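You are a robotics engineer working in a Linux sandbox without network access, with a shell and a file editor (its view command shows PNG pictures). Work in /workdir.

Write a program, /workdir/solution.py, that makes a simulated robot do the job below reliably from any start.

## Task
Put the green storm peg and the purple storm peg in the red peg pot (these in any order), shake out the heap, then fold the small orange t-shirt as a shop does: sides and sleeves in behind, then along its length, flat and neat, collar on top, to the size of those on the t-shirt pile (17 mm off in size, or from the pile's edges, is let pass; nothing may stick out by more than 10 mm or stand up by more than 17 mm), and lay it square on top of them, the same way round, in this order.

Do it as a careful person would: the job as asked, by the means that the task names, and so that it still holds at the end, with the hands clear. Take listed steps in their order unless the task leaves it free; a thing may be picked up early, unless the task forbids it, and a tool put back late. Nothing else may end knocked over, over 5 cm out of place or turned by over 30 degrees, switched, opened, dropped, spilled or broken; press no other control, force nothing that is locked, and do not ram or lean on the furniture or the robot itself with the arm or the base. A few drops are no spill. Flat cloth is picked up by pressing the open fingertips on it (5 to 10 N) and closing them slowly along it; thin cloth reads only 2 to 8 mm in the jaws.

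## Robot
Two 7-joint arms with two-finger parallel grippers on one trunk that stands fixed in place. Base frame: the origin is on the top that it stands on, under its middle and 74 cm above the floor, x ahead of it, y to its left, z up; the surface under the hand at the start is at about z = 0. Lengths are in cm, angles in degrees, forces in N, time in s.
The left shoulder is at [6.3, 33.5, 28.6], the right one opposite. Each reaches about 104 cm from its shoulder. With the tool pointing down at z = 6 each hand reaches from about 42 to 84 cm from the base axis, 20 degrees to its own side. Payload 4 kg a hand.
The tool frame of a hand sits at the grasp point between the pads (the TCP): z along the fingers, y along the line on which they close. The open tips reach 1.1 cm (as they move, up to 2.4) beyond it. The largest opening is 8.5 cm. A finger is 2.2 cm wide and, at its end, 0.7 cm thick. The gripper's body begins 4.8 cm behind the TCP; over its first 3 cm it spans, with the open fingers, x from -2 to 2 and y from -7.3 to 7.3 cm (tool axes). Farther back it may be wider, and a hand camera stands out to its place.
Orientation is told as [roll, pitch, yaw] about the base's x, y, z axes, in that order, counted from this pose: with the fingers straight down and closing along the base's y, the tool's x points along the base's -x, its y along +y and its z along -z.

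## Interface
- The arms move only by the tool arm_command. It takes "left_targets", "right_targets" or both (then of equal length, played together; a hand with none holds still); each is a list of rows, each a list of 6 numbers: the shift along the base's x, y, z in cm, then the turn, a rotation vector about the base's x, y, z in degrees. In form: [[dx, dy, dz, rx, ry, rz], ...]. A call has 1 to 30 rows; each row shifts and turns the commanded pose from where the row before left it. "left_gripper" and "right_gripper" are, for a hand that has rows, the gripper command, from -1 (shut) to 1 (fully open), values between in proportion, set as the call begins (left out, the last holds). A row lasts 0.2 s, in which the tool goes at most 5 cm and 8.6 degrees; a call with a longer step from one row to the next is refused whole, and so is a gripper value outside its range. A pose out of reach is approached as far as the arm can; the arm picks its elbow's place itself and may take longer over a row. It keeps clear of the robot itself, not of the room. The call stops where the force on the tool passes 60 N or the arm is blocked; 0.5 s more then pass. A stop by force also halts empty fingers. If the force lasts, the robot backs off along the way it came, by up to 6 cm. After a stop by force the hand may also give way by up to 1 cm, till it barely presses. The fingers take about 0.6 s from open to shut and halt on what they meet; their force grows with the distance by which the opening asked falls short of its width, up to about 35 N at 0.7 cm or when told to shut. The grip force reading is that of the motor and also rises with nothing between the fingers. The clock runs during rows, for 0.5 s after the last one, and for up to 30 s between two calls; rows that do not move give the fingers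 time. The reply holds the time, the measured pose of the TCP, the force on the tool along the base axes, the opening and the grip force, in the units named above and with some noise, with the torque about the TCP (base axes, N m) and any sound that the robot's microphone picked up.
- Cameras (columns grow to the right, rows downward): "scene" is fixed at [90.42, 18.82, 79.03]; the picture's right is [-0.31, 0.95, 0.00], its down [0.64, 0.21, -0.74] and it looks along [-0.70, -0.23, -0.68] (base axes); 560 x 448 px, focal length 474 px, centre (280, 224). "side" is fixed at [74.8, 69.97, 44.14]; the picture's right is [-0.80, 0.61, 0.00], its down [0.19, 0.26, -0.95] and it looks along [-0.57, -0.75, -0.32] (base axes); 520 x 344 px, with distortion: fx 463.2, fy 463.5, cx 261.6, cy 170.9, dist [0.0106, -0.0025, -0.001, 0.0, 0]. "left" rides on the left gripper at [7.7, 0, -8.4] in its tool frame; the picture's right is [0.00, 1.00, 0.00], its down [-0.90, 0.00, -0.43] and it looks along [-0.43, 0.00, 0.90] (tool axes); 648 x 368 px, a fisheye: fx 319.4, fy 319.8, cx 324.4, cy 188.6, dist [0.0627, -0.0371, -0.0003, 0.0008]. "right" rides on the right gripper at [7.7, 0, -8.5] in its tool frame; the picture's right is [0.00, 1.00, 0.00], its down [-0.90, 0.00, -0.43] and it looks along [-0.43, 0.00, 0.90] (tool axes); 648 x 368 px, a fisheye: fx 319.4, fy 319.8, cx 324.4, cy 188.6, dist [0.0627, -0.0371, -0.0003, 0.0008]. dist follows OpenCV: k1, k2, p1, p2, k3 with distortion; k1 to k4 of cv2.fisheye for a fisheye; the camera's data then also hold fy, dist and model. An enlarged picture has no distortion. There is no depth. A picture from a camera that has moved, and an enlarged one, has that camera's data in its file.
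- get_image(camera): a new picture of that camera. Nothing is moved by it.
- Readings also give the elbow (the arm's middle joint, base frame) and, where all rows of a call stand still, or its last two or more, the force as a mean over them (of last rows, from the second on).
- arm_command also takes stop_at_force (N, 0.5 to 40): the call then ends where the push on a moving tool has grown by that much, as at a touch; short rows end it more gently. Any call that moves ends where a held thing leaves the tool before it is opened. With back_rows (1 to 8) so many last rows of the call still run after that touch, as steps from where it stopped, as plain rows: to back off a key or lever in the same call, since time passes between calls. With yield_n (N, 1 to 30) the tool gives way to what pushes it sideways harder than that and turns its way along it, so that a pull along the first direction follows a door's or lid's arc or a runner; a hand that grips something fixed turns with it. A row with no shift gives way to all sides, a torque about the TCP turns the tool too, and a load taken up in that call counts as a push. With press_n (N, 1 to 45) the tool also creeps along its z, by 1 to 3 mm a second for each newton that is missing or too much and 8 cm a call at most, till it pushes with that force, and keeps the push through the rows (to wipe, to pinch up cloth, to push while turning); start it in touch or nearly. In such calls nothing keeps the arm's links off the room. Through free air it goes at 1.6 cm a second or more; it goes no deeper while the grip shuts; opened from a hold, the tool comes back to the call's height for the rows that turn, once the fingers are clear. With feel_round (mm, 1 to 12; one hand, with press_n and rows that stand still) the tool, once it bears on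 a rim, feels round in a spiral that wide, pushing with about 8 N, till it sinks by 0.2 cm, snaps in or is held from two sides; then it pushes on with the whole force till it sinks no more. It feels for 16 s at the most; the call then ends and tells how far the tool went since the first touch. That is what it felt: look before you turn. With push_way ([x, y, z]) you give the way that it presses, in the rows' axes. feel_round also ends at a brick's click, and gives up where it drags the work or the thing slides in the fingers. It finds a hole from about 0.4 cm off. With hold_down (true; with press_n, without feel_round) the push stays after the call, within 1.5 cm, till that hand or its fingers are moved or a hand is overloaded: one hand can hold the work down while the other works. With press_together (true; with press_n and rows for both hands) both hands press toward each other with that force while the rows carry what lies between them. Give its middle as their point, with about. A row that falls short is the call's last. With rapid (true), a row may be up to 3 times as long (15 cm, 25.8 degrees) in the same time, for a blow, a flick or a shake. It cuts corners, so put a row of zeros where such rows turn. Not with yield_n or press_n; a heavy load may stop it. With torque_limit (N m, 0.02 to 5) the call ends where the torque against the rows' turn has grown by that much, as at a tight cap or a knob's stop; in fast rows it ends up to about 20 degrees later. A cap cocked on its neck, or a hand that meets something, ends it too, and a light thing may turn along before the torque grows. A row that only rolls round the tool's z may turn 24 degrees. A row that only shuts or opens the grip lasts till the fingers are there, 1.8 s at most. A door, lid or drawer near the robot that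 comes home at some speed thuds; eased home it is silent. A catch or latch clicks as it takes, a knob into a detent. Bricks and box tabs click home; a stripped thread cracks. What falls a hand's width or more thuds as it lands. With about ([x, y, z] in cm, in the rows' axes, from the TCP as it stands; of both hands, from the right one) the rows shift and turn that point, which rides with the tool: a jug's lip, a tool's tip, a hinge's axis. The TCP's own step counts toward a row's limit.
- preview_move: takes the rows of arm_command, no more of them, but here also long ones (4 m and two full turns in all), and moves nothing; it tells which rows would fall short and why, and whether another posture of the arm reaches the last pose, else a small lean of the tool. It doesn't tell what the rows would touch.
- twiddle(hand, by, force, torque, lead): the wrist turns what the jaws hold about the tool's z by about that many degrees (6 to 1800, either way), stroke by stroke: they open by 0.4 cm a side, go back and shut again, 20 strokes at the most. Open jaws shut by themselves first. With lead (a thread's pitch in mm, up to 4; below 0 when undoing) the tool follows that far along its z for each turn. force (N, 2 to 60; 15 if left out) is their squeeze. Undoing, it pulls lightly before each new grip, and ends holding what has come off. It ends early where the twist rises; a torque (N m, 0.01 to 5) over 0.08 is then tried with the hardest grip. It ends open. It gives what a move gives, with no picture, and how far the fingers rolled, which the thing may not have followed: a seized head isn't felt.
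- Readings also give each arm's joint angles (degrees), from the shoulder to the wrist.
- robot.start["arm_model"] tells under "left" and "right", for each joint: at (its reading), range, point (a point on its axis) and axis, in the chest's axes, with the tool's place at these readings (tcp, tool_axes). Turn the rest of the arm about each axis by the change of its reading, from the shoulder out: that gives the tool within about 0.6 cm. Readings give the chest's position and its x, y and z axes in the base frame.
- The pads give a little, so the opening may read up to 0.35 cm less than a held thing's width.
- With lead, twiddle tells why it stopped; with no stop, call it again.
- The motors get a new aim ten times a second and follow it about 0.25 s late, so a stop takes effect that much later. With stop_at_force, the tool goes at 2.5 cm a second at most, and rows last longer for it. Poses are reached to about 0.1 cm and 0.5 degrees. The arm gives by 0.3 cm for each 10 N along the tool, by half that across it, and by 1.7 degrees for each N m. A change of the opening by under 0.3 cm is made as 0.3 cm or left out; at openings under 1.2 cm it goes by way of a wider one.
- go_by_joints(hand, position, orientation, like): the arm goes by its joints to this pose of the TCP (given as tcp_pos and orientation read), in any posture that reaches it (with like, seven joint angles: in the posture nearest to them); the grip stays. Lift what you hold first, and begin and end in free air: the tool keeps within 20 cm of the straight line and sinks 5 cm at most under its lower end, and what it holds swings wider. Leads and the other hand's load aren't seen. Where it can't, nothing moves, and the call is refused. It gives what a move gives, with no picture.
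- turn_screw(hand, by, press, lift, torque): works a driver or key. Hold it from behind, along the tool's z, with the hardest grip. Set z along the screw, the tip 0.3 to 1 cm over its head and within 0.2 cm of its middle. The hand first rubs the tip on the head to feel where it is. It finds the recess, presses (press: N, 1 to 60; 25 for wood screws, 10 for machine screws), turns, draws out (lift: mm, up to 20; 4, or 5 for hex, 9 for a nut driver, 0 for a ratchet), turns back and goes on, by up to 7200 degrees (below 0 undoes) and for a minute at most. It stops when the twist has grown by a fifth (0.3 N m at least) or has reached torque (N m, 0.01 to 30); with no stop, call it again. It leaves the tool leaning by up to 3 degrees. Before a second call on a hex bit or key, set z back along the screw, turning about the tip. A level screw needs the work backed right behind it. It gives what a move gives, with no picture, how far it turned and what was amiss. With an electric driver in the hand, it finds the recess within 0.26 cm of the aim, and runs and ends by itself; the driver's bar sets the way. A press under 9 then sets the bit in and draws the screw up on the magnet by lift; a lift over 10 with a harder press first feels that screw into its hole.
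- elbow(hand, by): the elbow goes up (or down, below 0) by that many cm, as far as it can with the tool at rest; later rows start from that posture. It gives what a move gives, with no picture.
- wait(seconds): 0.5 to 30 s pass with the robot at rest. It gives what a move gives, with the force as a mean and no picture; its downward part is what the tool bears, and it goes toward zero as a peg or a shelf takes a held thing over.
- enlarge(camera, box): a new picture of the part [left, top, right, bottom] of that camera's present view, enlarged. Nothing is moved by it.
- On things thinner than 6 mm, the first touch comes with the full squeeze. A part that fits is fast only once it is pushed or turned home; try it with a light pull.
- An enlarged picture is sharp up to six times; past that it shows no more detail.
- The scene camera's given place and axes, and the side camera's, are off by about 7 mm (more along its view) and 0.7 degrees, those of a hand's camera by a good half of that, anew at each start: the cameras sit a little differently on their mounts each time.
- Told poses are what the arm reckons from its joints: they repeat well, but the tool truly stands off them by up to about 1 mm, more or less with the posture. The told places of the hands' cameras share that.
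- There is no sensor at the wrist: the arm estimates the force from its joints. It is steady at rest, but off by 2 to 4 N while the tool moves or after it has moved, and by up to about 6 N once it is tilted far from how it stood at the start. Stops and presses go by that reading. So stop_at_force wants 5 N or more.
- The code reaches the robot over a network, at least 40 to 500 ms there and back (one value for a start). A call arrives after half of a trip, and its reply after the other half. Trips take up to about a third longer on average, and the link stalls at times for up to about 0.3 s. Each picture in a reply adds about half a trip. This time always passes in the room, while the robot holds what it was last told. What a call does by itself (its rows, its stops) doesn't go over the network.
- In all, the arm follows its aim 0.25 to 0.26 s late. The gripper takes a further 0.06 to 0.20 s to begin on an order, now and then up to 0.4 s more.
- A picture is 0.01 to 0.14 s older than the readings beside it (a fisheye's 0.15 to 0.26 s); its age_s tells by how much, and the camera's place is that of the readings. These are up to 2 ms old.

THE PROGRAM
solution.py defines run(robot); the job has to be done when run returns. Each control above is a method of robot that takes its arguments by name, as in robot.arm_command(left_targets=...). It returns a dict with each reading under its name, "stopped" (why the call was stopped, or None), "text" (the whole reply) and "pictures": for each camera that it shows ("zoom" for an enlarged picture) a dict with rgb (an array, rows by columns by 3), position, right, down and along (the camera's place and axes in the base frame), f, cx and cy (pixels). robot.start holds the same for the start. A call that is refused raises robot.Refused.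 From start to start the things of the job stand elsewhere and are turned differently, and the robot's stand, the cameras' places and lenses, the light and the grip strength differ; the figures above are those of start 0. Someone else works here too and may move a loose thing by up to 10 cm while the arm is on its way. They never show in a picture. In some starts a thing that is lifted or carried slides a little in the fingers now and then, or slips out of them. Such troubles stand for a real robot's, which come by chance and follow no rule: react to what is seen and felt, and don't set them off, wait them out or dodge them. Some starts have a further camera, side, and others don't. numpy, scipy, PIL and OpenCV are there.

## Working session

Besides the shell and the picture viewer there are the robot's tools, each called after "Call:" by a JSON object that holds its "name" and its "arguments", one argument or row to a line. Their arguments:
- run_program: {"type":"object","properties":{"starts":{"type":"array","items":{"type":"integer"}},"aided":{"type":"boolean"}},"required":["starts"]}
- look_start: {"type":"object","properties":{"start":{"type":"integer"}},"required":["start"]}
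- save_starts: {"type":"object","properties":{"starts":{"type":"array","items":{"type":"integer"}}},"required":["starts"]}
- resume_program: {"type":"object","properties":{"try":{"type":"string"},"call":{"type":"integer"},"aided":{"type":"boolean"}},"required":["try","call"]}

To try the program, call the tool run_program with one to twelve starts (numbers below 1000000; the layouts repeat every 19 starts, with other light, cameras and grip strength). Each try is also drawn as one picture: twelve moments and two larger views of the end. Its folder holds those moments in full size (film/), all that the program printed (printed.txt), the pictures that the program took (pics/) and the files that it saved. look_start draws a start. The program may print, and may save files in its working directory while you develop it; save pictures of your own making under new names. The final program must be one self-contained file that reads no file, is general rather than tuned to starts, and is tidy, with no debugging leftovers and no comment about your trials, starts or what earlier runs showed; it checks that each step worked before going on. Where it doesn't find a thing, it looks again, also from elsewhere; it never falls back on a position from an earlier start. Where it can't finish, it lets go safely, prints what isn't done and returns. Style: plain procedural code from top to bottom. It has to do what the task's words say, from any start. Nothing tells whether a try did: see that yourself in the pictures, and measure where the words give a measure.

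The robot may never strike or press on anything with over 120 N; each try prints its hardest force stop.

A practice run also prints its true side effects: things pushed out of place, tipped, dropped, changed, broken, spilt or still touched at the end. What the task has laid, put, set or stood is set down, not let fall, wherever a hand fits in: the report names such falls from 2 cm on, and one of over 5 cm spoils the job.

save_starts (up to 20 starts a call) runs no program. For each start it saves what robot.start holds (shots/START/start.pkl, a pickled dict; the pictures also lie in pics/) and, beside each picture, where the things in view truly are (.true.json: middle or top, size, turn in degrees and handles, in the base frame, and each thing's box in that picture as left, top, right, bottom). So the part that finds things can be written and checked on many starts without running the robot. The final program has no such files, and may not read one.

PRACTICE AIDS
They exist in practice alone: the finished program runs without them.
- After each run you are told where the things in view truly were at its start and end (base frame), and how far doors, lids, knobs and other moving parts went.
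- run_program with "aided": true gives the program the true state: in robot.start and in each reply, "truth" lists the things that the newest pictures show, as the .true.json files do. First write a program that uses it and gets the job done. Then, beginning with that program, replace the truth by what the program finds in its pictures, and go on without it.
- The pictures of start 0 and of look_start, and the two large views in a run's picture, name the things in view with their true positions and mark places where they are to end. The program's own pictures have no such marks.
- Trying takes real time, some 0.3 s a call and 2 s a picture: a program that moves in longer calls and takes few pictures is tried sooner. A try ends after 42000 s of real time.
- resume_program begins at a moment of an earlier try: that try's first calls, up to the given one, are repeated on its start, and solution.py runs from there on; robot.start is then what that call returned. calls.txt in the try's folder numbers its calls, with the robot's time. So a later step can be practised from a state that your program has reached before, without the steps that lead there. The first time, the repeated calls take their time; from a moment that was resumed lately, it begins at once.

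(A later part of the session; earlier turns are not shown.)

```bash
cd /workdir/dev; sed -n 1,430p p4_cloth.py
```

```text
# ---------------------------------------------------------------- handling cloth

def holds_cloth(hand):
    return 0.05 < readings[hand + "_grip_width"] < 2.3


def find_room(robot):
    """Note how far the table is bare between the tray and the pile."""
    with suppress(Setback):  # the shirt may cover it
        take_stock(robot, ("pot",))
    pile, heading, length, width = table["pile"]
    table["left"] = pile.imag - (abs(heading.imag) * length + abs(heading.real) * width) / 2
    table["right"] = find_tray_side(picture(robot, "right"), table["pot"])
    table["mid"] = (table["left"] + table["right"]) / 2


def bare(points, margin):
    return ((points.imag > table["right"] + margin - 2) & (points.imag < table["left"] - margin)
            & (points.real > 11) & (points.real < table["edge"] - 0.5) & (abs(points - table["pot"]) > POT_RADIUS + margin + 1.5))


def look(robot, y):
    glance(robot, {"right": pose(table["edge"] - 26 + 1j * y, 48, 180, 14), "left": pose(46 + 1j * (y + 38), 42, 180)})
    return picture(robot, "right")


def come_down(robot, places, width, force=7):
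    """Bring the fingertips to press on these places."""
    places = {h: within_reach(h, p) for h, p in places.items()}
    places = {h: raised(p, 0.7 + 1.2 * np.sin(np.radians(abs(spot(p[4:]))))) for h, p in places.items()}
    glance(robot, {h: raised(p, 13) for h, p in places.items()}, width)
    move(robot, {h: [raised(p, 4), p] for h, p in places.items()}, step=[4.5, 2])
    if not arrived(places, 2):
        raise Setback("a place on the shirt is out of reach")
    for _ in range(4):
        note(robot.arm_command(**{h + "_targets": [[0.0] * 6] * 4 for h in places}, press_n=force))
        if all(readings[h + "_wrist_force"][2] > 0.6 * force for h in places):
            return


def pinch(robot, places, width, force=7):
    """Gather cloth from under the fingertips, set so far apart."""
    for wider in (0, 1.5):
        come_down(robot, places, width + wider, force)
        grip(robot, places, 0, 2, press_n=force)
        places = {h: p for h, p in places.items() if not holds_cloth(h)}
        if not places:
            return
        print("missed", *places)
    raise Setback("a pinch missed the cloth")


def carry(robot, ways, holding=None, **options):
    if not move(robot, ways, **options) or not all(holds_cloth(h) for h in holding or ways):
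        raise Setback("the cloth was lost or held up on the way")


def carry_both(robot, stations, **options):
    carry(robot, {h: [station[h] for station in stations] for h in stations[0]}, **options)


def clear(hand, z=20):
    return raised(pose_of(hand), max(0, z - pose_of(hand)[2]))


def lift(robot, hands, z):
    """Raise empty hands; the call may end early where the fingers leave the cloth."""
    for _ in range(3):
        if all(pose_of(h)[2] > z - 1 for h in hands) or move(robot, {h: [clear(h, z)] for h in hands}, step=3):
            return


def release(robot, hands, width=3.5, wipe=0j, away=0j):
    """Open the jaws, brush out the pleat that they held, and rise."""
    here = {h: pose_of(h) for h in hands}
    move(robot, {h: [p, p, p, p + pose(wipe, 0, 0), p + pose(wipe + away, 5, 0), p + pose(wipe + away, 12, 0)] for h, p in here.items()},
         {h: width for h in hands}, step=[1, 1, 1, 1.5, 2.5, 4.4])
    lift(robot, hands, min(p[2] for p in here.values()) + 12)


def aside(hand):
    return pose(46 + 1j * (table["mid"] + 42 * SIDE[hand]), 36, 180)


def put_back(robot):
    """Bring cloth that is still held to the middle of the table, and let go of it."""
    holding = [h for h in HANDS if holds_cloth(h)]
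    if holding and max(pose_of(h)[2] for h in holding) > 4:
        ends = {h: pose(table["edge"] - 22 + 1j * (table["mid"] + 9 * SIDE[h]), 5, pose_of(h)[3]) for h in holding}
        for h in set(HANDS) - set(holding):
            move(robot, {h: [clear(h), aside(h)]}, {h: OPEN})
        move(robot, {h: [clear(h), raised(p, 45), p] for h, p in ends.items()})
    low = [h for h in HANDS if pose_of(h)[2] < 12]
    if low:
        release(robot, low)


def drag(robot, pulls):
    """Slide the cloth over the table under pressed fingertips; each hand has a start and an end."""
    yaws = {h: np.clip(180, *(easy_yaw(h, a) + np.array([-60, 60]))) for h, (a, _) in pulls.items()}
    come_down(robot, {h: pose(a, 0, yaws[h]) for h, (a, _) in pulls.items()}, 2)
    move(robot, {h: [pose_of(h) + pose(b - a, 0, 0)] for h, (a, b) in pulls.items()}, step=2, press_n=7)
    lift(robot, pulls, 12)


# ---------------------------------------------------------------- shaking out

def inward(mask, point):
    return unit(GRID[mask & (abs(GRID - point) < 5)].mean() - point)


def take_tip(robot, hand, mask, score):
    """Pinch the cloth where its border scores best; gives the place, and the yaw that turns the cloth toward the other hand."""
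    border = outline(mask)
    border = border[bare(border, 3) & (abs(border - SHOULDER[hand]) > 19)]
    if not border.size:
        raise Setback("no tip of the shirt lies free")
    tip = border[score(border).argmax()]
    way = inward(mask, tip)
    yaw = yaws_for(hand, [tip], [way])[0]
    pinch(robot, {hand: pose(tip + 1.2 * way, 0, yaw)}, 4)
    yaw += np.angle(-1j * SIDE[hand] / way, deg=True)
    return tip, np.clip(yaw, 45 - 25 * SIDE[hand], 315 - 25 * SIDE[hand])


def take_hold(robot, hand, way):
    """Pinch the shirt's farthest tip, along a way if one is given; on the pile, its left shoulder. Gives the hand and its yaw."""
    pile, collar = table["pile"][:2]
    cam = look(robot, table["mid"])
    on_top = ndimage.binary_erosion(coloured(from_above(cam, PILE_TOP + 1.5), ORANGE) & around(pile, 13), disc(2.5))
    if area(on_top) > 60:
        point = min(GRID[on_top], key=lambda p: abs(p - pile - collar * (9 - 8j)))
        glance(robot, {"right": aside("right")})
        pinch(robot, {"left": pose(point, PILE_TOP + 2, easy_yaw("left", point))}, 3)
        carry(robot, {"left": [clear("left", 30), pose(point + 10 - 8j, 45, 180)]}, step=3)
        return "left", 180
    mask = find_cloth(cam)
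    glance(robot, {OTHER[hand]: aside(OTHER[hand])})
    return hand, take_tip(robot, hand, mask, lambda p: (p / way).real if way else abs(p - GRID[mask].mean()))[1]


def shake_out(robot, hand, yaw):
    """Hang the shirt from one tip after another, each the farthest from the last, till it is held by a sleeve and a hem corner."""
    x, mid, yaws = table["edge"] - 17, table["mid"], {hand: yaw}

    def over(hand, out, z, lean, x=x):
        return pose(x + 1j * (mid + SIDE[hand] * out), z, yaws[hand], -1j * SIDE[hand] * lean)

    def stretched(beyond, z, span, lean):
        return {h: over(h, span / 2 + 1.5 * SIDE[h], z, lean, table["edge"] + beyond) for h in HANDS}

    for tips in range(2, 8):
        other, side = OTHER[hand], SIDE[hand]
        if other in yaws:
            carry(robot, {hand: [over(hand, 12, 34, 25)], other: [over(other, 15, 24, 25)]}, [hand])
        top = over(hand, -18, 58, 40)
        carry(robot, {hand: [raised(pose_of(hand), 0.5), raised(pose_of(hand), 1), over(hand, 0, 50, 30), top],
                      other: [pose_of(other), pose_of(other), aside(other), aside(other)]}, [hand], widths={other: OPEN})
        carry(robot, {hand: [raised(top, -12), top, raised(top, -12), top, top, top]}, step=14, rapid=True)
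        held = over(hand, 32, 22, 35)
        carry(robot, {hand: [raised(top, -7), held], other: [aside(other), pose(x + 2 + 1j * (mid - 12 * side), 38, 180, 6)]}, [hand], step=4)
        tip, yaws[other] = take_tip(robot, other, find_cloth(picture(robot, other)), lambda p: abs(p - spot(held)) * ((held[1] - p.imag) * side > 0))
        hand = other
        if tips > 3:
            carry_both(robot, [stretched(-9, 35, min(abs(tip - spot(held)), 37), 25)])
            move(robot, {h: [p] for h, p in stretched(-9, 35, 55, 25).items()}, step=0.5, stop_at_force=6)
            span = (pose_of("left") - pose_of("right"))[1] - 1
            print("span", span, abs(tip - spot(held)), tips)
            if span > abs(SLEEVE_TOP - HEM_CORNER.conjugate()) - 0.5:
                break
    narrow = min(span, table["left"] - table["right"] - 8)
    carry_both(robot, [stretched(3, 35, span, 20), stretched(3, 14, span, 20), stretched(-12, 7, narrow, 5), stretched(-33.5, 2, narrow, -8)], step=3.5)
    release(robot, HANDS)


def lay_out(robot, mask, before):
    """Lift the shirt by its top edge and lay it down with the collar over the table's edge; gives the hands that took a sleeve."""
    border = outline(mask)
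    neck, heading, misfit = find_neck(border)
    print("neck", border[neck], np.angle(heading, deg=True), misfit)
    if misfit > 17 or heading.real < 0.2:
        raise Setback("the shirt's neck does not show")
    places, yaws, bites = {}, {}, {}
    for h in HANDS:
        steps = (neck + SIDE[h] * np.arange(66)) % len(border)
        edge, inwards = border[steps], 1j * course(border)[steps]
        slope = np.angle(-inwards / heading, deg=True) * SIDE[h]
        tip = 36 + np.append(slope[36:] > 85, True).argmax()
        whole = tip > 52 and abs(slope[30:50] - 32).max() < 25  # a sleeve that is folded or twisted has to hang free
        k = 44 if whole or (tip > 48 and h not in before) else 30
        free = np.flatnonzero(bare(edge + 1.5 * inwards, 3)[:k + 1])
        if not free.size or free[-1] < 20:
            raise Setback("the shirt lies too near to other things")
        k = free[-1]
        way = unit(inwards[k - 3:k + 3].sum())
        pair = yaws_for(h, [edge[k], 40 + 1j * (table["mid"] + 20 * SIDE[h])], [way, -turn(25 * SIDE[h])], [table["pile"][0]])
        places[h], yaws[h], bites[h] = pose(edge[k] + 1.3 * way, 0, pair[0]), pair[1], SHIRT[k]
        print(h, "tip", tip, "dev", abs(slope[30:50] - 32).max(), "k", k, edge[k], np.angle(way, deg=True), pair)
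    pinch(robot, places, 4)
    sleeves = [h for h in HANDS if bites[h].imag > 17]
    y, begin = lane(), table["edge"] - 34.5
    end = begin + (35 if sleeves or misfit < 11 else 29)  # what may be a bunch has to stay on the table

    def hung(x, z, lean, lying=0):
        ahead = {h: b.real + 8.2 for h, b in bites.items()}
        return {h: pose(x + lying * ahead[h] + 1j * (y + SIDE[h] * (b.imag - 1.5)), z + (1 - lying) * ahead[h], yaws[h], -1j * SIDE[h] * lean)
                for h, b in bites.items()}

    carry(robot, {h: [raised(pose_of(h), 10), hung(34, 44, 20)[h]] for h in HANDS})
    carry_both(robot, [hung(24, 42, 20), hung(34, 46, 20), hung(24, 42, 20), hung(24, 42, 20)], step=11, rapid=True)
    carry_both(robot, [hung(begin, 40, 15), hung(begin, 37, 15), hung(end - 3, 4.5, 0, 1), hung(end, 1.5, 0, 1)], step=3.5)
    release(robot, HANDS)
    return sleeves


def lane():
    """Where the open shirt has room, clear of the tray and as near as may be straight ahead of the robot."""
    return max(min(0, table["left"] - 26), table["right"] + 26.5)


def home():
    """Where the middle of the shirt's top edge is to lie."""
    return max(table["edge"] - 0.5, 11.5 + LENGTH) + 1j * lane()


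def corner_of(border, way):
    return border[(border / way).real.argmax()]


def sided(point, side):
    return point.real + 1j * side * point.imag


def pull_straight(robot, mask):
    border = outline(mask)
    pulls = {}
    for h in HANDS:
        inside = 3 - 3j * SIDE[h]
        pulls[h] = corner_of(border, -1 + 0.6j * SIDE[h]) + inside, home() + sided(HEM_CORNER, SIDE[h]) + inside + 0.6j * SIDE[h]
    drag(robot, pulls)


def spread(robot, hand, way):
    """Get the shirt to lie flat on its front, collar away from the robot; gives its border, origin and heading."""
    for attempt in range(6):
        if readings["time_s"] > V["patience"]:
            break
        try:
            find_room(robot)
            first = take_hold(robot, hand, way)
            # A tip on the hand's own side leads to the same face up again, one on the other side to the other face.
            hand = OTHER[hand]
            way = 0.5 * (-1) ** (attempt // 2) + 1j * SIDE[hand]
            shake_out(robot, *first)
            mask = find_cloth(look(robot, table["mid"]))
            sleeves = HANDS
            for _ in range(4):
                sleeves = lay_out(robot, mask, sleeves)
                pull_straight(robot, find_cloth(look(robot, lane())))
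                cam = look(robot, lane())
                mask = find_cloth(cam)
                if shows_print(cam, mask):
                    way = -1 - 0.6j * SIDE[hand]
                    raise Setback("the shirt lies on its back")
                border = outline(mask)
                origin, heading, miss = fit(SHIRT, border, border.mean() - SHIRT.mean(), 1)
                print("fit", origin, np.angle(heading, deg=True), "area", area(mask), "miss", np.percentile(miss, [50, 80, 95, 100]))
                if area(mask) > 1400 and np.percentile(miss, 95) < 1.8:
                    return border, origin, heading
        except Setback as trouble:
            print("Trying again:", trouble)
            put_back(robot)
    raise Setback("the shirt would not lie flat")


# ---------------------------------------------------------------- folding

def fold_over(robot, ends, height, rise, wipe, tilts):
    """Carry what the hands hold in an arc to these ends; a tilted hand lays it down flatter."""
    ways = {}
    for h, end in ends.items():
        start, tilt = pose_of(h), tilts.get(h, 0)
        line = end - spot(start)
        ways[h] = [pose(spot(start) + line * (1 - np.cos(np.pi * t)) / 2, start[2] + (height + tilt / 60) * t + (1 + rise * abs(line) / 2) * np.sin(np.pi * t),
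                        start[3], spot(start[4:]) * (1 - t) - tilt * t * unit(line)) for t in np.linspace(0, 1, 7)[1:]]
    carry(robot, ways, step=3)
    release(robot, ends, 3, wipe * unit(line), 2 * unit(line))
    for h in tilts:
        move(robot, {h: [clear(h) * [1, 1, 1, 1, 0, 0]]})


def fold_side(robot, hand, border, origin, heading, creases, tilts):
    """Fold the hand's side of the shirt onto its back, along a line this far from the middle at the sleeve and at the hem."""
    side = SIDE[hand]
    own = sided((border - origin) / heading, side)
    cuff = own[abs(own - (0.65 * SLEEVE_TOP + 0.35 * SLEEVE_LOW)).argmin()] - 0.9j
    room = (table[hand] - (origin + heading * cuff.real).imag) * side - 4.3  # keeps the fingers off the tray and the pile
    bites = {hand: cuff.real + 1j * min(cuff.imag, room), OTHER[hand]: corner_of(own, -1 + 1j) + 1.3 - 0.7j}
    print("bites", *bites.values(), creases)
    points = {h: origin + heading * sided(b, side) for h, b in bites.items()}
    pinch(robot, {h: pose(p, 0, yaws_for(h, [p], [1j * heading], [table["pile"][0]])[0]) for h, p in points.items()}, 3)
    ends = {h: b.conjugate() + 2j * crease + slack for (h, b), crease, slack in zip(bites.items(), creases, (2.3j - 0.7, 1.6j))}
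    fold_over(robot, {h: origin + heading * sided(end, side) for h, end in ends.items()}, 1.2, 0.6, 2.5, tilts)


def side_line(border, origin, heading, side):
    """How far from the middle the shirt's side runs, at the sleeve and at the hem."""
    own = (border - origin) / heading
    own = own[(own.imag * side > 4) & (own.real < -6) & (own.real > 3 - LENGTH)]
    print("side", side, np.array([(own.imag * side)[abs(own.real - x).argmin()] for x in (-6, -12, -18, -24, -30, -36, -40)]))
    return np.polyval(np.polyfit(own.real, own.imag * side, 1), [-15, 1.5 - LENGTH])


def fold_sides(robot, border, origin, heading):
    widths = table["pile"][3] - np.array([0.4, 2.8])  # narrower at the hem, which is to lie hidden
    half = (border - origin) / heading
    half = half[half.imag > -4]
    fold_side(robot, "right", border, origin, heading, widths / 2 - [0.5, 0.3], {})
    if origin.imag > 3:
        starts = {"left": origin + heading * (-37 - 1j), "right": origin + heading * (-9 - 6j)}
        drag(robot, {h: (p, (p - origin) / heading + origin.real) for h, p in starts.items()})
        origin, heading = origin.real + 0j, 1
    border = outline(find_cloth(look(robot, origin.imag), 0.5))
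    origin, heading, miss = fit(half, border, origin, heading)
    print("fit", origin, np.angle(heading, deg=True), "miss", np.percentile(miss, [50, 80, 95, 100]))
    fold_side(robot, "left", border, origin, heading, np.clip(widths - side_line(border, origin, heading, -1), 7, 10.5), {"left": 35})
    return origin.imag


def find_bundle(cam, z):
    """Middle, direction, length and width of the folded shirt, which points away from the robot."""
    middle, heading, length, width = box(outline(find_cloth(cam, z)))
    if abs(heading.real) < 0.7:
        heading, length, width = heading * 1j, width, length
    return middle, heading * np.sign(heading.real), length, width


def ends_at(own, y):
    """Where a line along the folded shirt, this far from its middle, enters and leaves it."""
    line = own[abs(own.imag - y) < 0.6].real
    if not line.size:
        raise Setback("the folded shirt is out of shape")
    return np.array([line.min(), line.max()])


def fold_hem(robot, y):
    """Lay the hem short of the shoulders, so that the shirt becomes as long as the pile."""
    cam = look(robot, y)
    middle, heading, length, width = find_bundle(cam, 0.7)
    origin, border = middle + heading * length / 2, outline(find_cloth(cam, 0.5))
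    left, right = side_line(border, origin, heading, 1), side_line(border, origin, heading, -1)
    own = (border - origin) / heading
    lines = (left[1] - right[1]) / 2 + np.array([1, -1]) * max(6.2, (left[1] + right[1]) / 2 - 2.4)
    bites = {h: ends_at(own, y)[0] + 1.3 + 1j * y for h, y in zip(HANDS, lines)}
    print("strip", left, right, "length", length, width, *bites.values())
    # The lean brings the outer finger down to the table, where it gathers the lowest layer too.
    pinch(robot, {h: pose(origin + heading * b, 0.3, 180 + np.angle(heading, deg=True) + 70 * SIDE[h], 5 * heading * turn(-20 * SIDE[h]))
                  for h, b in bites.items()}, 4.2, 9)
    shift = ((left[0] - right[0]) - (left[1] - right[1])) / 2
    hem = sum(bites.values()).real / 2
    short = min(2 * table["pile"][2] + hem + 9.1, 12.8)  # the roll of the fold and the pleat take up some length
    print("short", short)
    ends = {h: origin + heading * (hem - b.conjugate() - short + 1j * shift) for h, b in bites.items()}
    fold_over(robot, ends, 2.0, 0.75, 2, {})


# ---------------------------------------------------------------- onto the pile

GRIP_LINE = 7.1


def lay_on_pile(robot, y):
    """Take the bundle up by its shoulders and hem together, and lay it over on to its other face."""
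    take_stock(robot, ("pile",))
    pile, collar, size, breadth = table["pile"]
    cam = look(robot, y)
    middle, heading, length, width = find_bundle(cam, 1.0)
    print("folded", middle, np.angle(heading, deg=True), length, width, "pile", table["pile"][0], np.angle(table["pile"][1], deg=True), *table["pile"][2:])
    if abs(length - size - 1.3) > 2.2 or abs(width - breadth) > 2:
        raise Setback("the folded shirt is not of the pile's size")
    own = (outline(find_cloth(cam, 0.4)) - middle) / heading
    # The inner finger gathers the hem, and the outer one the shoulder that lies under it.
    shoulders = np.mean([ends_at(own, GRIP_LINE * SIDE[h])[1] for h in HANDS])
    hem = LENGTH - 1 - 1.5 * length
    pleat = np.clip(shoulders - hem + 3, 7.9, 9.6)
    bite = min(pleat - 0.8, 8.3)
    point, hang = middle + heading * (shoulders - pleat + bite / 2), length / 2 + shoulders - pleat + 0.4
    relief(close_ups(robot, "right", middle, heading, 2, 180), middle + heading * PATCH, 0)  #D
    print("ends", shoulders, "pleat", pleat)  #D

    def held(point, z, way, lean=0):
        return {h: pose(point + 1j * way * GRIP_LINE * SIDE[h], z, 270 + np.angle(way, deg=True), (lean + 15j * (h == "right")) * way) for h in HANDS}

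    def over_pile(along, z, lean=0):
        return held(pile + collar * (along - size / 2 - 0.5), PILE_TOP + z, -collar, lean)

    glance(robot, {"right": pose(36 - 12j, 30, 250), "left": pose(36 + 16j, 30, 230)})
    pinch(robot, held(point, 0.6, heading, -4), bite, 10)
    carry_both(robot, [held(point - back * heading, z, heading) for back, z in ((3, 9), (11, hang + 1), (11, PILE_TOP + hang + 7))], step=3)
    snap(robot, point - 12 * heading, 40, 20)
    brush = pleat - 1.3 + (V["gap"] - 3) / 2 + V["extra"]
    lean = np.clip(1.8 * (over_pile(hang + brush, 0)["right"][0] - 21), -20, 0)  # keeps the right wrist off the left arm
    print("hang", hang, "end", pile + collar * (hang - size / 2 - 0.5), "lean", lean)
    carry_both(robot, [over_pile(-1.3, hang + 7), over_pile(-1.3, hang + 2)], step=3)
    carry_both(robot, [over_pile(-1.3, hang), over_pile(0.28 * hang, 0.83 * hang), over_pile(hang - 3, 5, lean / 2), over_pile(hang, 1.6, lean)], step=2)
    release(robot, HANDS, V["gap"], brush * collar, 2 * collar)
    move(robot, {h: [raised(pose_of(h), 10) + pose(-8 * collar, 0, 0)] for h in HANDS})
    glance(robot, {"right": pose(44, 35, 230)})


FINE = 10  # pixels per cm in close views
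PATCH = (np.arange(-17 * FINE, 17 * FINE)[:, None] + 1j * np.arange(-15 * FINE, 15 * FINE)) / FINE


def close_ups(robot, hand, point, heading, z, yaw):
    """Two enlarged pictures of a place, from above two opposite corners."""
    cams = []
    for shift in (heading * (4 + 4j), heading * (-4 - 4j)):
        glance(robot, {hand: pose(point + 4.5 * turn(yaw) + shift, z + 33, yaw, -14 * turn(yaw) - 1.7 * shift)})
        cams.append(remounted(robot.enlarge(camera=hand, box=[209, 3, 439, 233])["pictures"]["zoom"], mounts[hand]))
    return cams


def relief(cams, points, base):
    """The height over the base at these points, as the level at which two pictures agree best, and how well they do."""
    grains = []
    for cam in cams:
        grey = np.log(cam["rgb"].astype(np.float32).sum(-1) + 20)
        scale = cam["f"] / (cam["position"][2] - base)
```

```bash
cd /workdir/dev; sed -n 430,545p p4_cloth.py; ls; cat lays.py sp.py rv.py vw.py f5.py
```

```text
        scale = cam["f"] / (cam["position"][2] - base)
        grain = cv2.GaussianBlur(grey, (0, 0), 0.06 * scale) - cv2.GaussianBlur(grey, (0, 0), 0.3 * scale)
        grains.append(grain / np.sqrt(cv2.GaussianBlur(grain ** 2, (0, 0), 0.4 * scale) + 1e-6))
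    levels, fits = np.arange(-0.5, 7.5, 0.1), []
    for z in levels:
        a, b = [cv2.remap(grain, *project(cam, points, base + z), cv2.INTER_LINEAR) for grain, cam in zip(grains, cams)]
        fits.append(cv2.GaussianBlur(a * b, (0, 0), 0.5 * FINE))
    fits = ndimage.gaussian_filter1d(np.array(fits), 1, axis=0)
    return cv2.medianBlur(np.float32(levels[fits.argmax(0)]), 5), fits.max(0)


def inspect(robot):
    """In the pile's own axes: where the shirt is, where its print is, and its heights (0 where they are not sure)."""
    pile, collar = table["pile"][:2]
    cams, points = close_ups(robot, "left", pile, collar, PILE_TOP + 2, 290), pile + collar * PATCH
    views = [coloured(cv2.remap(cam["rgb"], *project(cam, points, PILE_TOP + 1.2), cv2.INTER_LINEAR), ORANGE) for cam in cams]
    cloth = ndimage.binary_opening(np.logical_and(*views), iterations=2)
    between = np.logical_and(*[np.maximum.accumulate(cloth[:, ::way], axis=1)[:, ::way] for way in (1, -1)]) & (PATCH.real < 3)
    heights, agreement = relief(cams, points, PILE_TOP)
    sure = ndimage.binary_erosion(ndimage.binary_closing(cloth, iterations=2), iterations=6) & (agreement > 0.35)
    smooth = ndimage.maximum_filter(heights, 3) - ndimage.minimum_filter(heights, 3) < 0.8
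    heights *= ndimage.binary_opening(sure & smooth, iterations=3)
    if cloth.sum() < 250 * FINE ** 2 or heights.max() <= 0:
        raise Setback("the shirt does not lie on the pile")
    return cloth | between, ndimage.binary_opening(between & ~views[0], iterations=5), heights


def placing(shirt):
    """The shirt's middle and turn as against the pile's, and by how much it is longer and wider."""
    points = PATCH[shirt]
    low, high = flat(points).min(0), flat(points).max(0) - [0.4, 0]  # the collar's points count half
    return spot(high + low) / 2, wrap(4 * np.angle(box(points)[1], deg=True)) / 4, high - low - table["pile"][2:]


def flaws_of(shirt, printed, heights):
    """For each thing that may be amiss with the shirt on the pile, the share of its allowance that is used up."""
    offset, skew, excess = placing(shirt)
    own = (PATCH - offset) / turn(skew)
    top, level = np.percentile(heights[heights > 0], [99.7, 50])

    def edge(part, way, span):
        """How far a part of the shirt reaches this way, for each cm along that edge."""
        along = own[part] / way
        return np.array([along.real[abs(along.imag - at) < 0.5].max(initial=0) for at in range(-span, span + 1)])

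    bulges = [side.max() - np.median(side) for side in (edge(shirt, 1j, 9), edge(shirt, -1j, 9))]
    ledges = [ndimage.minimum_filter1d(edge(shirt, way, 7) - edge(heights > level - 0.6, way, 7), 4).max() - 0.5 for way in (1j, -1j)]
    beyond = excess[:, None] / 2 + flat(offset).T * [1, -1]  #D
    print("JUDGE beyond", beyond.ravel(), "size", beyond.sum(1), "skew", skew, "bulges", np.array(bulges), "ledges", np.array(ledges) + .5, "fold", np.ptp(edge(shirt, -1, 7)), "collar", edge(shirt, 1, 8)[::2], "top", top, level, "print", printed.sum() / FINE ** 2, PATCH[printed].mean() if printed.any() else 0)  #D
    return {"the shirt is not of the pile's size": abs(excess).max() / 1.7,
            "the shirt is not square on the pile": max((abs(flat(offset)) + abs(excess) / 2).max() / 1.7, abs(skew) / 7),
            "a part of the shirt sticks out": max(bulges + ledges) / 1.0,
            "a part of the shirt stands up": (top - min(level, 2.2)) / 1.7,
            "the shirt's fold is crooked": np.ptp(edge(shirt, -1, 7)) / 1.4,
            "the shirt's front is not on top": 10 * FINE ** 2 / (printed.sum() + 1)}


def on_pile(place, z, yaw, lean=0):
    """A pose in the pile's own axes."""
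    pile, collar = table["pile"][:2]
    return pose(pile + collar * place, PILE_TOP + z, yaw + np.angle(-collar, deg=True), lean * collar)


def press(robot, p, width, force):
    move(robot, {"left": [raised(p, 7), raised(p, 7), p]}, {"left": width}, step=[4.4, 4.4, 2])
    grip(robot, ["left"], width, 4, press_n=force)


def flatten(robot, heights, most):
    """Stroke a standing collar out and press the other high places down."""
    length, width = table["pile"][2:]
    level = np.median(heights[heights > 0])
    for side in (1, -1):
        part = (PATCH.real > 4) & (PATCH.imag * side > 0)
        if heights[part].max() > level + 0.7:
            print("STROKE", side, heights[part].max())  #D
            way = [on_pile(x + 4.5j * side, z, 180, 10) for x, z in ((0, 9), (0, 9), (1, 2.8), (7, 1.7), (length / 2 + 0.5, 0.9), (length / 2 + 1, 9))]
            move(robot, {"left": way}, {"left": 3.5}, step=[4.4, 4.4, 2.5, 1.5, 1.5, 3])
            heights[part] = 0
    for _ in range(most):
        peak = PATCH.flat[heights.argmax()]
        if heights.max() < min(level + 0.4, 2.7):
            break
        heights[abs(PATCH - peak) < 5] = 0
        place = np.clip(peak.real, 3.5 - length / 2, length / 2 - 3.5) + 1j * np.clip(peak.imag, 2 - width / 2, width / 2 - 2)
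        press(robot, on_pile(place, 1.2, 270), 3.5, 15)
        lift(robot, ["left"], PILE_TOP + 8)


def slide(robot, offset, skew, force=6):
    """Slide the shirt under pressed fingertips to the middle of the pile."""
    print("SLIDE", offset, skew, force)  #D
    press(robot, on_pile(offset - 1, 0.6, 270 + skew), 7.5, force)
    move(robot, {"left": [pose_of("left") - pose(table["pile"][1] * offset, 0, skew)]}, step=0.4, twist=1.5, press_n=force)
    lift(robot, ["left"], PILE_TOP + 8)


def neaten(robot):
    """Make the shirt lie flat and square on the pile; gives the flaws that are left."""
    shirt, printed, heights = inspect(robot)
    flaws_of(shirt, printed, heights)  #D
    for presses in (6, 4, 3):
        flatten(robot, heights, presses)
        shirt, printed, heights = inspect(robot)
        flaws = flaws_of(shirt, printed, heights)
        if flaws["a part of the shirt stands up"] < 0.55:
            break
    print("RESULT", {k[-12:]: round(float(v), 2) for k, v in flaws.items()})  #D
    for offset, skew, force in V["slides"]:  #D
        slide(robot, offset, skew, force)  #D
        flaws_of(*inspect(robot))  #D
    return flaws
_b.py
base.py
base0.py
dbg.py
dbg0.py
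e1.py
e2.py
e3.py
f1.py
f2.py
f3.py
f4.py
f5.py
fake.py
fin.py
j1.py
kin.py
lays.py
lg.py
log.txt
mk.sh
mont.py
names.py
old
p1_arms.py
p2_see.py
p3_pegs.py
p4_cloth.py
r_all.py
r_pegs.py
r_probe.py
r_t.py
rel.py
rel_00.npz
rel_01.npz
rel_02.npz
rel_03.npz
rel_04.npz
rel_05.npz
rel_06.npz
rel_07.npz
rel_08.npz
rel_09.npz
rel_10.npz
rel_11.npz
rel_12.npz
rel_13.npz
rel_14.npz
rel_15.npz
rel_16.npz
rel_17.npz
rel_18.npz
rel_19.npz
rel_20.npz
rel_21.npz
rel_22.npz
rel_23.npz
rel_24.npz
rel_25.npz
rel_26.npz
res.py
rv.py
sm.py
sp.py
st.py
t1.py
t10.py
t11.py
t12.py
t13.py
t2.py
t3.py
t4.py
t5.py
t6.py
t7.py
t8.py
t9.py
top0.py
tr.py
util.py
var.py
views.py
vis.py
vw.py
import re,glob,sys,numpy as np
def arr(s): return np.array([float(x) for x in s.replace(',',' ').split()])
def lays(runs):
    out=[]
    for run in runs:
      for d in sorted(glob.glob(f'/workdir/runs/{run}_start*')):
        L=open(d+'/log.txt').read().split('\n'); cur=None; nrel=0
        V=eval(L[0]) if L[0].startswith('{') else {}
        for l in L:
            if l.startswith('folded'):
                m=re.match(r'folded \((.*?)\) (\S+) (\S+) (\S+) pile \((.*?)\) (\S+) (\S+) (\S+)',l)
                cur=dict(d=d,V=V,mid=complex(m[1]),head=np.exp(1j*np.radians(float(m[2]))),length=float(m[3]),width=float(m[4]),pile=complex(m[5]),collar=np.exp(1j*np.radians(float(m[6]))),size=float(m[7]),J=[]); out.append(cur)
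            if cur is None: continue
            if l.startswith('ends'):
                cur['rel']=nrel; nrel+=1; cur['sh']=float(l.split()[1]); cur['ends']=l
            if l.startswith('JUDGE'):
                cur['J'].append((nrel,arr(re.search(r'beyond \[(.*?)\]',l)[1]),float(re.search(r'skew (\S+)',l)[1]),complex(l.split()[-1]))); nrel+=1
            P=re.findall(r'([LR])\[(.*?)\] w(\S+)',l)
            if ('lay_on_pile/pinch/come_down t' in l or 'lay_on_pile/pinch/come_down/grip' in l) and len(P)==2: cur['down']=[(arr(p),float(w)) for _,p,w in P]
            if 'lay_on_pile/pinch/grip' in l and len(P)==2: cur['grip']=[(arr(p),float(w)) for _,p,w in P]
            if 'lay_on_pile/carry_both' in l and 'up' not in cur and len(P)==2: cur['up']=[(arr(p),float(w)) for _,p,w in P]
            if 'lay_on_pile/snap' in l and ' own ' in l: cur['hung']=np.array(eval(re.search(r'own (\[\[.*?\]\])',l)[1])); cur['neck']=eval(re.search(r'neck (\[.*?\])',l)[1])
            if 'lay_on_pile/close_ups right' in l and ' own ' in l: cur['flat']=np.array(eval(re.search(r'own (\[\[.*?\]\])',l)[1]))
            if 'lay_on_pile/release/snap' in l and ' own ' in l: cur['pre']=np.array(eval(re.search(r'own (\[\[.*?\]\])',l)[1])+[eval(re.search(r'neck (\[.*?\])',l)[1])])
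            if 'inspect/close_ups left' in l and ' own ' in l and 'post' not in cur: cur['post']=np.array(eval(re.search(r'own (\[\[.*?\]\])',l)[1])+[eval(re.search(r'neck (\[.*?\])',l)[1])])
            if l.startswith('hang'): m=re.match(r'hang (\S+) end \((.*?)\)',l); cur['hang']=float(m[1]); cur['end']=complex(m[2])
    return [c for c in out if c['J']]
if __name__=='__main__':
    np.set_printoptions(precision=1,suppress=True,linewidth=250)
    for c in lays(sys.argv[1:]):
        loc=[((p[0]+1j*p[1]-c['mid'])/c['head']).real for p,w in c['down']]; w=np.array([w for p,w in c['down']])
        inner=np.array(loc)-w/2; e=((c['end']-c['pile'])/c['collar']).real
        print(c['d'][14:].replace('start',''),c['rel'],'len',c['length'],'sh',c['sh'],'inner',inner,'outer',inner+w,'gw',[w for p,w in c['grip']],[w for p,w in c['up']],'hemz',c['hung'][:2,2]-c['up'][0][0][2] if 'hung' in c else '', 'end %.1f'%e,'first',c['J'][0][1],'last',c['J'][-1][1],c['J'][-1][2])
import glob,re,sys
for r in sys.argv[1:]:
  for f in sorted(glob.glob(f'/workdir/runs/{r}_start*/log.txt')):
    out=[]
    for l in open(f):
        w=l.split()
        if not w: continue
        if w[0]=='span': out.append(f's{w[1]}')
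        elif w[0]=='neck': out.append(f'N{w[3]}@{w[2]}')
        elif w[0] in('left','right') and w[1]=='tip': out.append(f'k{w[6]}')
        elif w[0]=='fit' and 'area' in w: out.append(f'A{w[4].split(".")[0]}/'+l.split('[')[1].split()[2])
        elif w[0]=='Trying': out.append('!'+w[-1])
        elif w[0]=='missed': out.append('missed')
        elif w[0]=='STATE': out.append('FLAT')
        elif w[0]=='RESULT': out.append(str(list(eval(l[7:].replace('inf','99')).values())))
    print(f[14:26],' '.join(out))
import sys,glob,numpy as np,cv2
# rv.py out.png run_start[:idx,...] ...
def tile(f,label):
    d=np.load(f); v=d['view']; z=d['z'].astype(np.float32); q=d['q'].astype(np.float32)
    zc=cv2.applyColorMap(np.uint8(np.clip(z/5,0,1)*255),cv2.COLORMAP_JET); zc[q<0.3]=0
    a=np.ascontiguousarray(v[0][...,::-1]); b=np.ascontiguousarray(v[1][...,::-1])
    if d['base']>1:
        L,W=d['pile'][2].real,d['pile'][3].real
        for im in (a,b,zc): cv2.rectangle(im,(int(150-W*5),int(170-L*5)),(int(150+W*5),int(170+L*5)),(255,255,255),1)
    ims=[np.ascontiguousarray(im[::-1,::-1]) for im in ([a,zc] if MODE==2 else [a] if MODE==1 else [a,b,zc])]
    cv2.putText(ims[0],label,(2,14),0,0.5,(255,255,255),2); cv2.putText(ims[0],label,(2,14),0,0.5,(0,0,0),1)
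    return np.hstack(ims)
MODE=int(sys.argv[2]); per={1:6,2:3,3:2}[MODE]
T=[]
for a in sys.argv[3:]:
    r,_,idx=a.partition(':'); r=r.replace('_','_start')
    fs=sorted(glob.glob(f'/workdir/runs/{r}/rel_*.npz'))
    for i in (map(int,idx.split(',')) if idx else range(len(fs))):
        T.append(tile(fs[i],f'{r[9:]} #{i}'))
while len(T)%per: T.append(T[0]*0)
cv2.imwrite(sys.argv[1],np.vstack([np.hstack(T[i:i+per]) for i in range(0,len(T),per)]))
"""vw.py run_start pattern [cols scale] : montage of a run's pictures whose log line matches; hand pictures are redrawn from above"""
import sys,re,glob,json,os
from _b import *
from mont import mont
from t7 import load
def pics(d):
    d='/workdir/runs/'+d
    fs=sorted(f for f in glob.glob(d+'/pics/*.png') if not os.path.basename(f).startswith('000'))
    ls=[l for l in open(d+'/log.txt') if re.match(r'\d+ \S*\s(left|right|scene|side)\b',l)]
    fs=fs[len(fs)-len(ls):]
    return [(int(l.split()[0]),l,f) for l,f in zip(ls,fs)]
def above(f,z=0.3,y=(-28,44),x=(6,64)):
    v=from_above(load(f),z)
    v=v[int((x[0]+4)*PX):int((x[1]+4)*PX),int((y[0]+62)*PX):int((y[1]+62)*PX)]
    return np.ascontiguousarray(v[::-1,::-1,::-1])
if __name__=='__main__':
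    cols,scale=int(sys.argv[1]),float(sys.argv[2]); ims=[];labels=[]
    for spec in sys.argv[3:]:
        d,pat,*rng=spec.split(':'); lo,hi=map(int,rng[0].split('-')) if rng else (0,9999)
        for d in sorted(os.path.basename(p) for p in glob.glob('/workdir/runs/'+d)):
          for n,l,f in pics(d):
            if lo<=n<=hi and re.search(pat,l):
                if 'zoom' in f or 'scene' in f:
                    im=cv2.imread(f); im=cv2.resize(im,(int(im.shape[1]*290/im.shape[0]*scale),int(290*scale)),interpolation=cv2.INTER_AREA)
                elif 'peek' in l: im=cv2.resize(cv2.imread(f)[60:,100:548],None,fx=scale,fy=scale)
                else: im=cv2.resize(above(f),None,fx=scale,fy=scale)
                ims.append(im); labels.append(f'{d[9:]}:{n}')
    mont(ims,'/workdir/v/a.png',cols,1,labels)
"""dry run of the last steps on a synthetic scene"""
from fake import *
sys.path.insert(0,'/workdir'); import solution as S
from solution import *
if os.path.exists('log.txt'): os.remove('log.txt')
os.system('rm -f rel_*.npz')
S.snap=lambda *a:0
rng=np.random.default_rng(0); TEX=cv2.GaussianBlur(rng.normal(size=(1500,1500)).astype(np.float32),(0,0),1.2)
scene=[]
def rect(c,h,x0,x1,w): return lambda p:(((p-c)/h).real>x0)&(((p-c)/h).real<x1)&(abs(((p-c)/h).imag)<w)
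O,Y,W=(200,100,50),(190,170,40),(240,235,200)
def render(cam,w,h):
    u,v=np.meshgrid(np.arange(w),np.arange(h)); R=rays(dict(cam,fy=cam.get('fy',cam['f'])),np.c_[u.ravel(),v.ravel()].astype(float)) if 'dist' in cam else np.c_[(u.ravel()-cam['cx'])/cam['f'],(v.ravel()-cam['cy'])/cam['f'],np.ones(u.size)]@np.array([cam['right'],cam['down'],cam['along']])
    im=np.zeros((u.size,3))
    for z,f,c in [(0,lambda p:p==p,(130,140,150))]+sorted(scene,key=lambda s:s[0]):
        t=(z-cam['position'][2])/np.minimum(R[:,2],-1e-3); p=cam['position'][0]+t*R[:,0]+1j*(cam['position'][1]+t*R[:,1]); m=f(p)
        im[m]=np.array(c)*(1+0.2*TEX[(p[m].real*10).astype(int)%1500,(p[m].imag*10).astype(int)%1500])[:,None]
    return dict(cam,rgb=np.clip(im,0,255).astype(np.uint8).reshape(h,w,3))
def cam_of(hand):
    p,R=fk(hand,r.q[hand]); a=np.array([-.43,0,.9]); a/=np.linalg.norm(a)
    return dict(position=p+R@[7.7,0,-8.4],right=R@[0,1,0],down=R@np.cross(a,[0,1,0]),along=R@a,f=319.4,fy=319.8,cx=324,cy=188,dist=[.06,-.037,0,0])
def zoom(camera,box):
    c=cam_of(camera); a=rays(c,np.array([[324.,118.]]))[0]; d=np.cross(a,c['right'])
    return {'pictures':{'zoom':render(dict(position=c['position'],right=c['right'],down=d,along=a,f=850,cx=320,cy=320),640,640)}}
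for pile,ang in ((28.4+48.6j,-177),(35.6+48.9j,160),(30.6+52.9j,-148)):
    r=Fake(6,lambda c:render(cam_of(c),648,368)); r.enlarge=zoom
    R=Logged(r); S.note(r.start); h=turn(ang); S.table.update(edge=55,mid=5,left=36,right=-20,pot=25-27j,pile=(pile,h,22.8,18.9))
    S.swing_to(R,"left", pose(40 + 35j, 38, 150)); S.swing_to(R,"right", pose(40 - 25j, 38, 210)); S.take_stock=lambda *a:0
    scene[:]=[(6,rect(pile,h,-11.3,11.3,9.4),Y),(.7,rect(54,1,-43.5,0,9.2),O)]
    S.fold_hem(R,0)
    scene[1:]=[(.5,rect(42,1,-12.2,12.2,9.4),O),(2.2,rect(42,1,-12.2,6,9.4),O)]
    S.lay_on_pile(R,0)
    scene[1:]=[(8.2,rect(pile+.5,h,-11.2,11,9.4),O),(8.3,rect(pile,h,-11,-4,3),W),(9.9,rect(pile+5j*h,h,3,9,2),O)]
    S.print(S.neaten(R)); S.print(S.take_hold(R,"right",1))
```

```bash
cd /workdir/runs; for s in 858 888 891 903 857 899; do echo == $s; grep -E "^hang|lay_on_pile/release|lay_on_pile/move|lay_on_pile/carry_both" 023_start$s/log.txt | grep -v snap | cut -c1-420; done
```

```text
== 858
202 lay_on_pile/carry_both/carry/move t 395.9 real 4085   L[35.9,7.7,27.7,271,-0,0.4] w0.81 F[0,-2,0] q[85,17,59,95,-15,76,-114] R[36.1,-7,27.5,270.4,-0.3,14.9] w0.85 F[3,1,-4] q[5,9,-29,102,-9,63,61]
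hang 14.8 end (25.1+48.4j) lean -8.3
204 lay_on_pile/carry_both/carry/move t 400.8 real 4227   L[41,56.1,23,272.3,0.1,0.5] w0.81 F[0,0,3] q[10,27,64,97,-25,72,-33] R[41.5,42,23,272.4,6.2,29.4] w0.85 F[2,1,-3] q[56,59,-23,31,13,63,26]
205 lay_on_pile/carry_both/carry/move t 404.1 real 4337   L[24.9,55.5,8,272.6,-8,-0.8] w0.81 F[2,-2,4] q[-2,32,58,127,-30,45,-12] R[25.5,41.4,8.1,272.1,-8.5,15.6] w0.85 F[3,-1,0] q[64,69,-23,31,9,69,19]
207 lay_on_pile/release/release/move t 408.9 real 4474 stopped in row 12 (right hand): the arm was blocked (arm near the robot's body); the commanded pose is now the measured one ["right hand out of reach, approached as far as the arm can: row 12 (row 12: the arm would meet the robot's body; short by 0.8 cm and 0.0 degrees)"] L[15.5,55.1,8.6,272.5,-8.3,-0.5] w5.03 F[1,0,2] q[-27,18,38,136,-7,34,-23] R[16.2,41,8.7,272
209 shelve_shirt/lay_on_pile/move t 411.9 real 4498   L[23.5,55.4,30,272.4,-8.3,-0.3] w5.03 F[-1,0,1] q[-11,1,36,103,5,82,-47] R[24.2,41.2,29.7,272.1,-6.1,25.2] w4.96 F[2,-1,-2] q[64,53,-24,30,7,76,16]
== 888
306 lay_on_pile/carry_both/carry/move t 628.4 real 6600   L[35.9,8.3,28.1,273.6,0.2,0.3] w0.84 F[-1,-3,0] q[86,17,62,95,-15,77,-116] R[36.8,-6.1,28,273.4,-1,15.0] w0.84 F[0,2,-2] q[12,10,-21,99,-10,64,64]
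hang 15.2 end (28.1+42.2j) lean -6.7
308 lay_on_pile/carry_both/carry/move t 632.5 real 6672   L[45.9,45.7,23.5,258.3,0.2,0.1] w0.84 F[-2,0,-1] q[24,25,61,96,-23,72,-37] R[42.8,31.9,23.5,257.9,4,16.4] w0.84 F[-1,2,2] q[54,55,-14,32,7,78,16]
309 lay_on_pile/carry_both/carry/move t 636.0 real 6743   L[29.7,49.2,8,257.6,-6.3,1.4] w0.84 F[0,-3,5] q[12,28,56,129,-28,41,-14] R[26.8,35.3,8,257.9,-2.9,16.3] w0.84 F[3,3,5] q[62,56,-16,59,6,52,5]
311 lay_on_pile/release/release/move t 639.9 real 6815 stopped in row 11 (right hand): the arm was blocked (arm near the robot's body); the commanded pose is now the measured one ["right hand out of reach, approached as far as the arm can: row 11 (row 11: the arm would meet the robot's body; short by 1.8 cm and 0.0 degrees)"] L[21.6,50.9,7.9,257.8,-6.5,1.5] w5.0 F[-2,0,-1] q[3,23,58,138,-24,34,-5] R[18.6,37,7.9,257.9
313 shelve_shirt/lay_on_pile/move t 645.1 real 6843   L[29.5,49.2,30,257.8,-6.6,1.6] w5.0 F[-1,1,0] q[15,0,45,104,5,81,-49] R[26.6,35.3,29.9,257.8,-2.8,17.0] w5.04 F[0,1,3] q[65,50,-15,31,4,85,4]
== 891
178 lay_on_pile/carry_both/carry/move t 329.4 real 3591   L[35.7,7.5,27.7,270,-0.1,0.3] w0.88 F[0,-3,0] q[85,17,59,95,-15,76,-114] R[35.7,-7.1,27.6,269.7,0.2,14.8] w0.81 F[0,1,-1] q[4,8,-30,103,-9,62,60]
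hang 14.7 end (25.9+47.4j) lean -11.8
180 lay_on_pile/carry_both/carry/move t 333.9 real 3731   L[42.8,52.5,22.9,263.1,0.2,0.2] w0.88 F[-1,0,1] q[15,25,62,97,-24,71,-30] R[41.1,38.5,23.1,263.4,5.8,24.2] w0.81 F[0,-1,1] q[56,57,-22,33,14,68,17]
181 lay_on_pile/carry_both/carry/move t 337.3 real 3864   L[26.9,54.5,8,263.2,-11.3,1.3] w0.91 F[3,0,4] q[4,34,58,124,-26,46,-12] R[25.1,40.4,8,262.9,-9.3,16.2] w0.81 F[2,0,4] q[62,67,-24,38,9,65,10]
183 lay_on_pile/release/release/move t 343.4 real 4050 stopped in row 16 (left hand): the arm was blocked (arm near the other arm); the commanded pose is now the measured one  L[14.2,56,12.9,263.3,-11.4,1.4] w5.07 F[0,0,1] q[-33,10,27,132,9,44,-30] R[12.5,42,13.4,263,-9.4,16.7] w4.97 F[0,-2,2] q[73,60,-23,42,9,64,-2]
186 shelve_shirt/lay_on_pile/move t 348.2 real 4063   L[22.1,55,29.9,263.2,-11.4,1.4] w5.07 F[0,-1,0] q[-34,1,10,104,9,82,-42] R[20.4,40.9,29.6,262.8,-7.8,24.3] w4.97 F[0,-1,0] q[66,51,-24,34,7,75,4]
== 903
190 lay_on_pile/carry_both/carry/move t 424.3 real 4367   L[36.8,6.3,28.1,270.1,0.3,0.1] w0.8 F[-1,-1,0] q[82,19,57,92,-16,78,-114] R[36.8,-8.3,28.2,269.9,0,14.7] w0.72 F[1,1,-1] q[3,8,-28,101,-10,64,63]
hang 15.4 end (25.1+44.3j) lean -5.0
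192 lay_on_pile/carry_both/carry/move t 429.6 real 4499   L[39.3,55.6,23.6,285.6,-0.2,0.2] w0.8 F[-1,0,-1] q[13,25,68,99,-24,73,-45] R[43.1,41.9,23.7,285.1,5.2,32.5] w0.72 F[0,0,1] q[52,58,-26,33,12,59,41]
193 lay_on_pile/carry_both/carry/move t 433.5 real 4606   L[23.2,51.2,8,285.3,-4.8,-1.2] w0.8 F[2,-1,4] q[3,26,61,136,-31,39,-23] R[27.2,37.5,8.2,285.5,-8.7,13.3] w0.72 F[2,1,4] q[60,65,-25,40,10,68,33]
195 lay_on_pile/release/release/move t 437.9 real 4708 stopped in row 13 (right hand): the arm was blocked (arm near the robot's body); the commanded pose is now the measured one  L[14,48.6,9.1,285.5,-7.1,-5.9] w7.0 F[-1,0,1] q[-4,19,68,143,-20,39,-17] R[17.8,34.9,9.3,285.6,-8.8,13.4] w7.0 F[0,0,0] q[64,56,-24,59,10,56,24]
197 shelve_shirt/lay_on_pile/move t 441.9 real 4721   L[21.7,50.7,30,285.5,-7.1,-5.7] w7.0 F[-1,0,-1] q[11,-6,54,108,5,85,-65] R[25.6,36.9,29.6,285.8,-7,19.6] w7.0 F[0,-1,1] q[62,52,-26,30,8,83,31]
== 857
182 lay_on_pile/carry_both/carry/move t 362.5 real 3589   L[36,7.5,28.3,272.5,0.3,0.2] w0.68 F[1,-2,0] q[85,17,60,94,-15,77,-116] R[36.7,-6.9,28.2,272.4,-0.6,15.2] w0.76 F[-2,1,0] q[8,9,-24,100,-10,64,64]
hang 15.4 end (32.2+50.2j) lean 0.0
184 lay_on_pile/carry_both/carry/move t 367.5 real 3724   L[50.4,50.9,23.6,249.4,0.2,0.2] w0.68 F[-1,-1,0] q[11,32,55,84,-26,77,-24] R[45.3,37.5,23.8,249.2,10.5,23.3] w0.76 F[0,3,-2] q[56,57,-14,30,11,68,6]
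185 lay_on_pile/carry_both/carry/move t 371.2 real 3864   L[34.8,56.8,8,249,0.1,-0.1] w0.68 F[0,-1,3] q[-5,32,48,118,-35,45,6] R[29.7,43.6,8,249.3,6.7,17.4] w0.76 F[0,0,2] q[71,67,-10,33,12,62,-8]
187 lay_on_pile/release/release/move t 378.1 real 4050   L[25.9,60.2,20,249,0.2,-0.1] w5.0 F[1,1,1] q[-68,10,-16,112,3,58,-19] R[20.7,46.9,19.9,249.2,7.6,23.9] w4.97 F[0,0,0] q[79,59,-9,32,13,65,-15]
188 shelve_shirt/lay_on_pile/move t 379.5 real 4052   L[33.4,57.4,29.9,249,0,0.0] w5.0 F[-1,1,1] q[-58,9,-19,94,3,77,-30] R[28.2,44.1,29.9,249.1,8.4,27.4] w4.97 F[0,1,-2] q[72,52,-11,29,11,70,-8]
== 899
190 lay_on_pile/carry_both/carry/move t 385.3 real 3883   L[36.3,6.9,28.1,268.5,0.3,-0.1] w0.75 F[1,-1,0] q[83,18,58,94,-15,77,-112] R[35.9,-7.6,28.1,268.1,0.5,15.1] w0.72 F[0,2,0] q[5,7,-28,102,-10,63,60]
hang 15.3 end (29.5+41.9j) lean 0.0
192 lay_on_pile/carry_both/carry/move t 390.5 real 4049   L[42,55,23.6,293.2,-0,0.1] w0.75 F[0,0,1] q[13,28,66,95,-26,74,-55] R[47.6,42,23.6,293.2,6.2,35.6] w0.72 F[-1,2,1] q[49,61,-28,30,12,58,54]
193 lay_on_pile/carry_both/carry/move t 394.1 real 4182   L[26.7,48.4,8,293.2,0.1,0.1] w0.75 F[2,-1,2] q[9,22,59,138,-35,35,-35] R[32.3,35.4,8.1,293.3,-5.7,13.7] w0.72 F[1,2,3] q[56,64,-24,43,12,66,43]
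195 lay_on_pile/release/release/move t 400.6 real 4304   L[16.1,43.9,19.9,293.2,-0.1,0.1] w7.08 F[0,0,-1] q[17,-28,39,138,19,65,-102] R[21.7,30.8,19.9,293.2,-5.7,13.6] w7.05 F[0,2,0] q[60,45,-26,60,10,66,33]
196 shelve_shirt/lay_on_pile/move t 402.2 real 4307   L[23.5,47.1,30,293.2,-0.2,-0.1] w7.08 F[-1,1,0] q[21,-19,42,114,13,80,-96] R[29.1,34,30,293.2,-4.3,17.3] w7.05 F[-2,0,0] q[59,50,-25,32,10,85,40]
```

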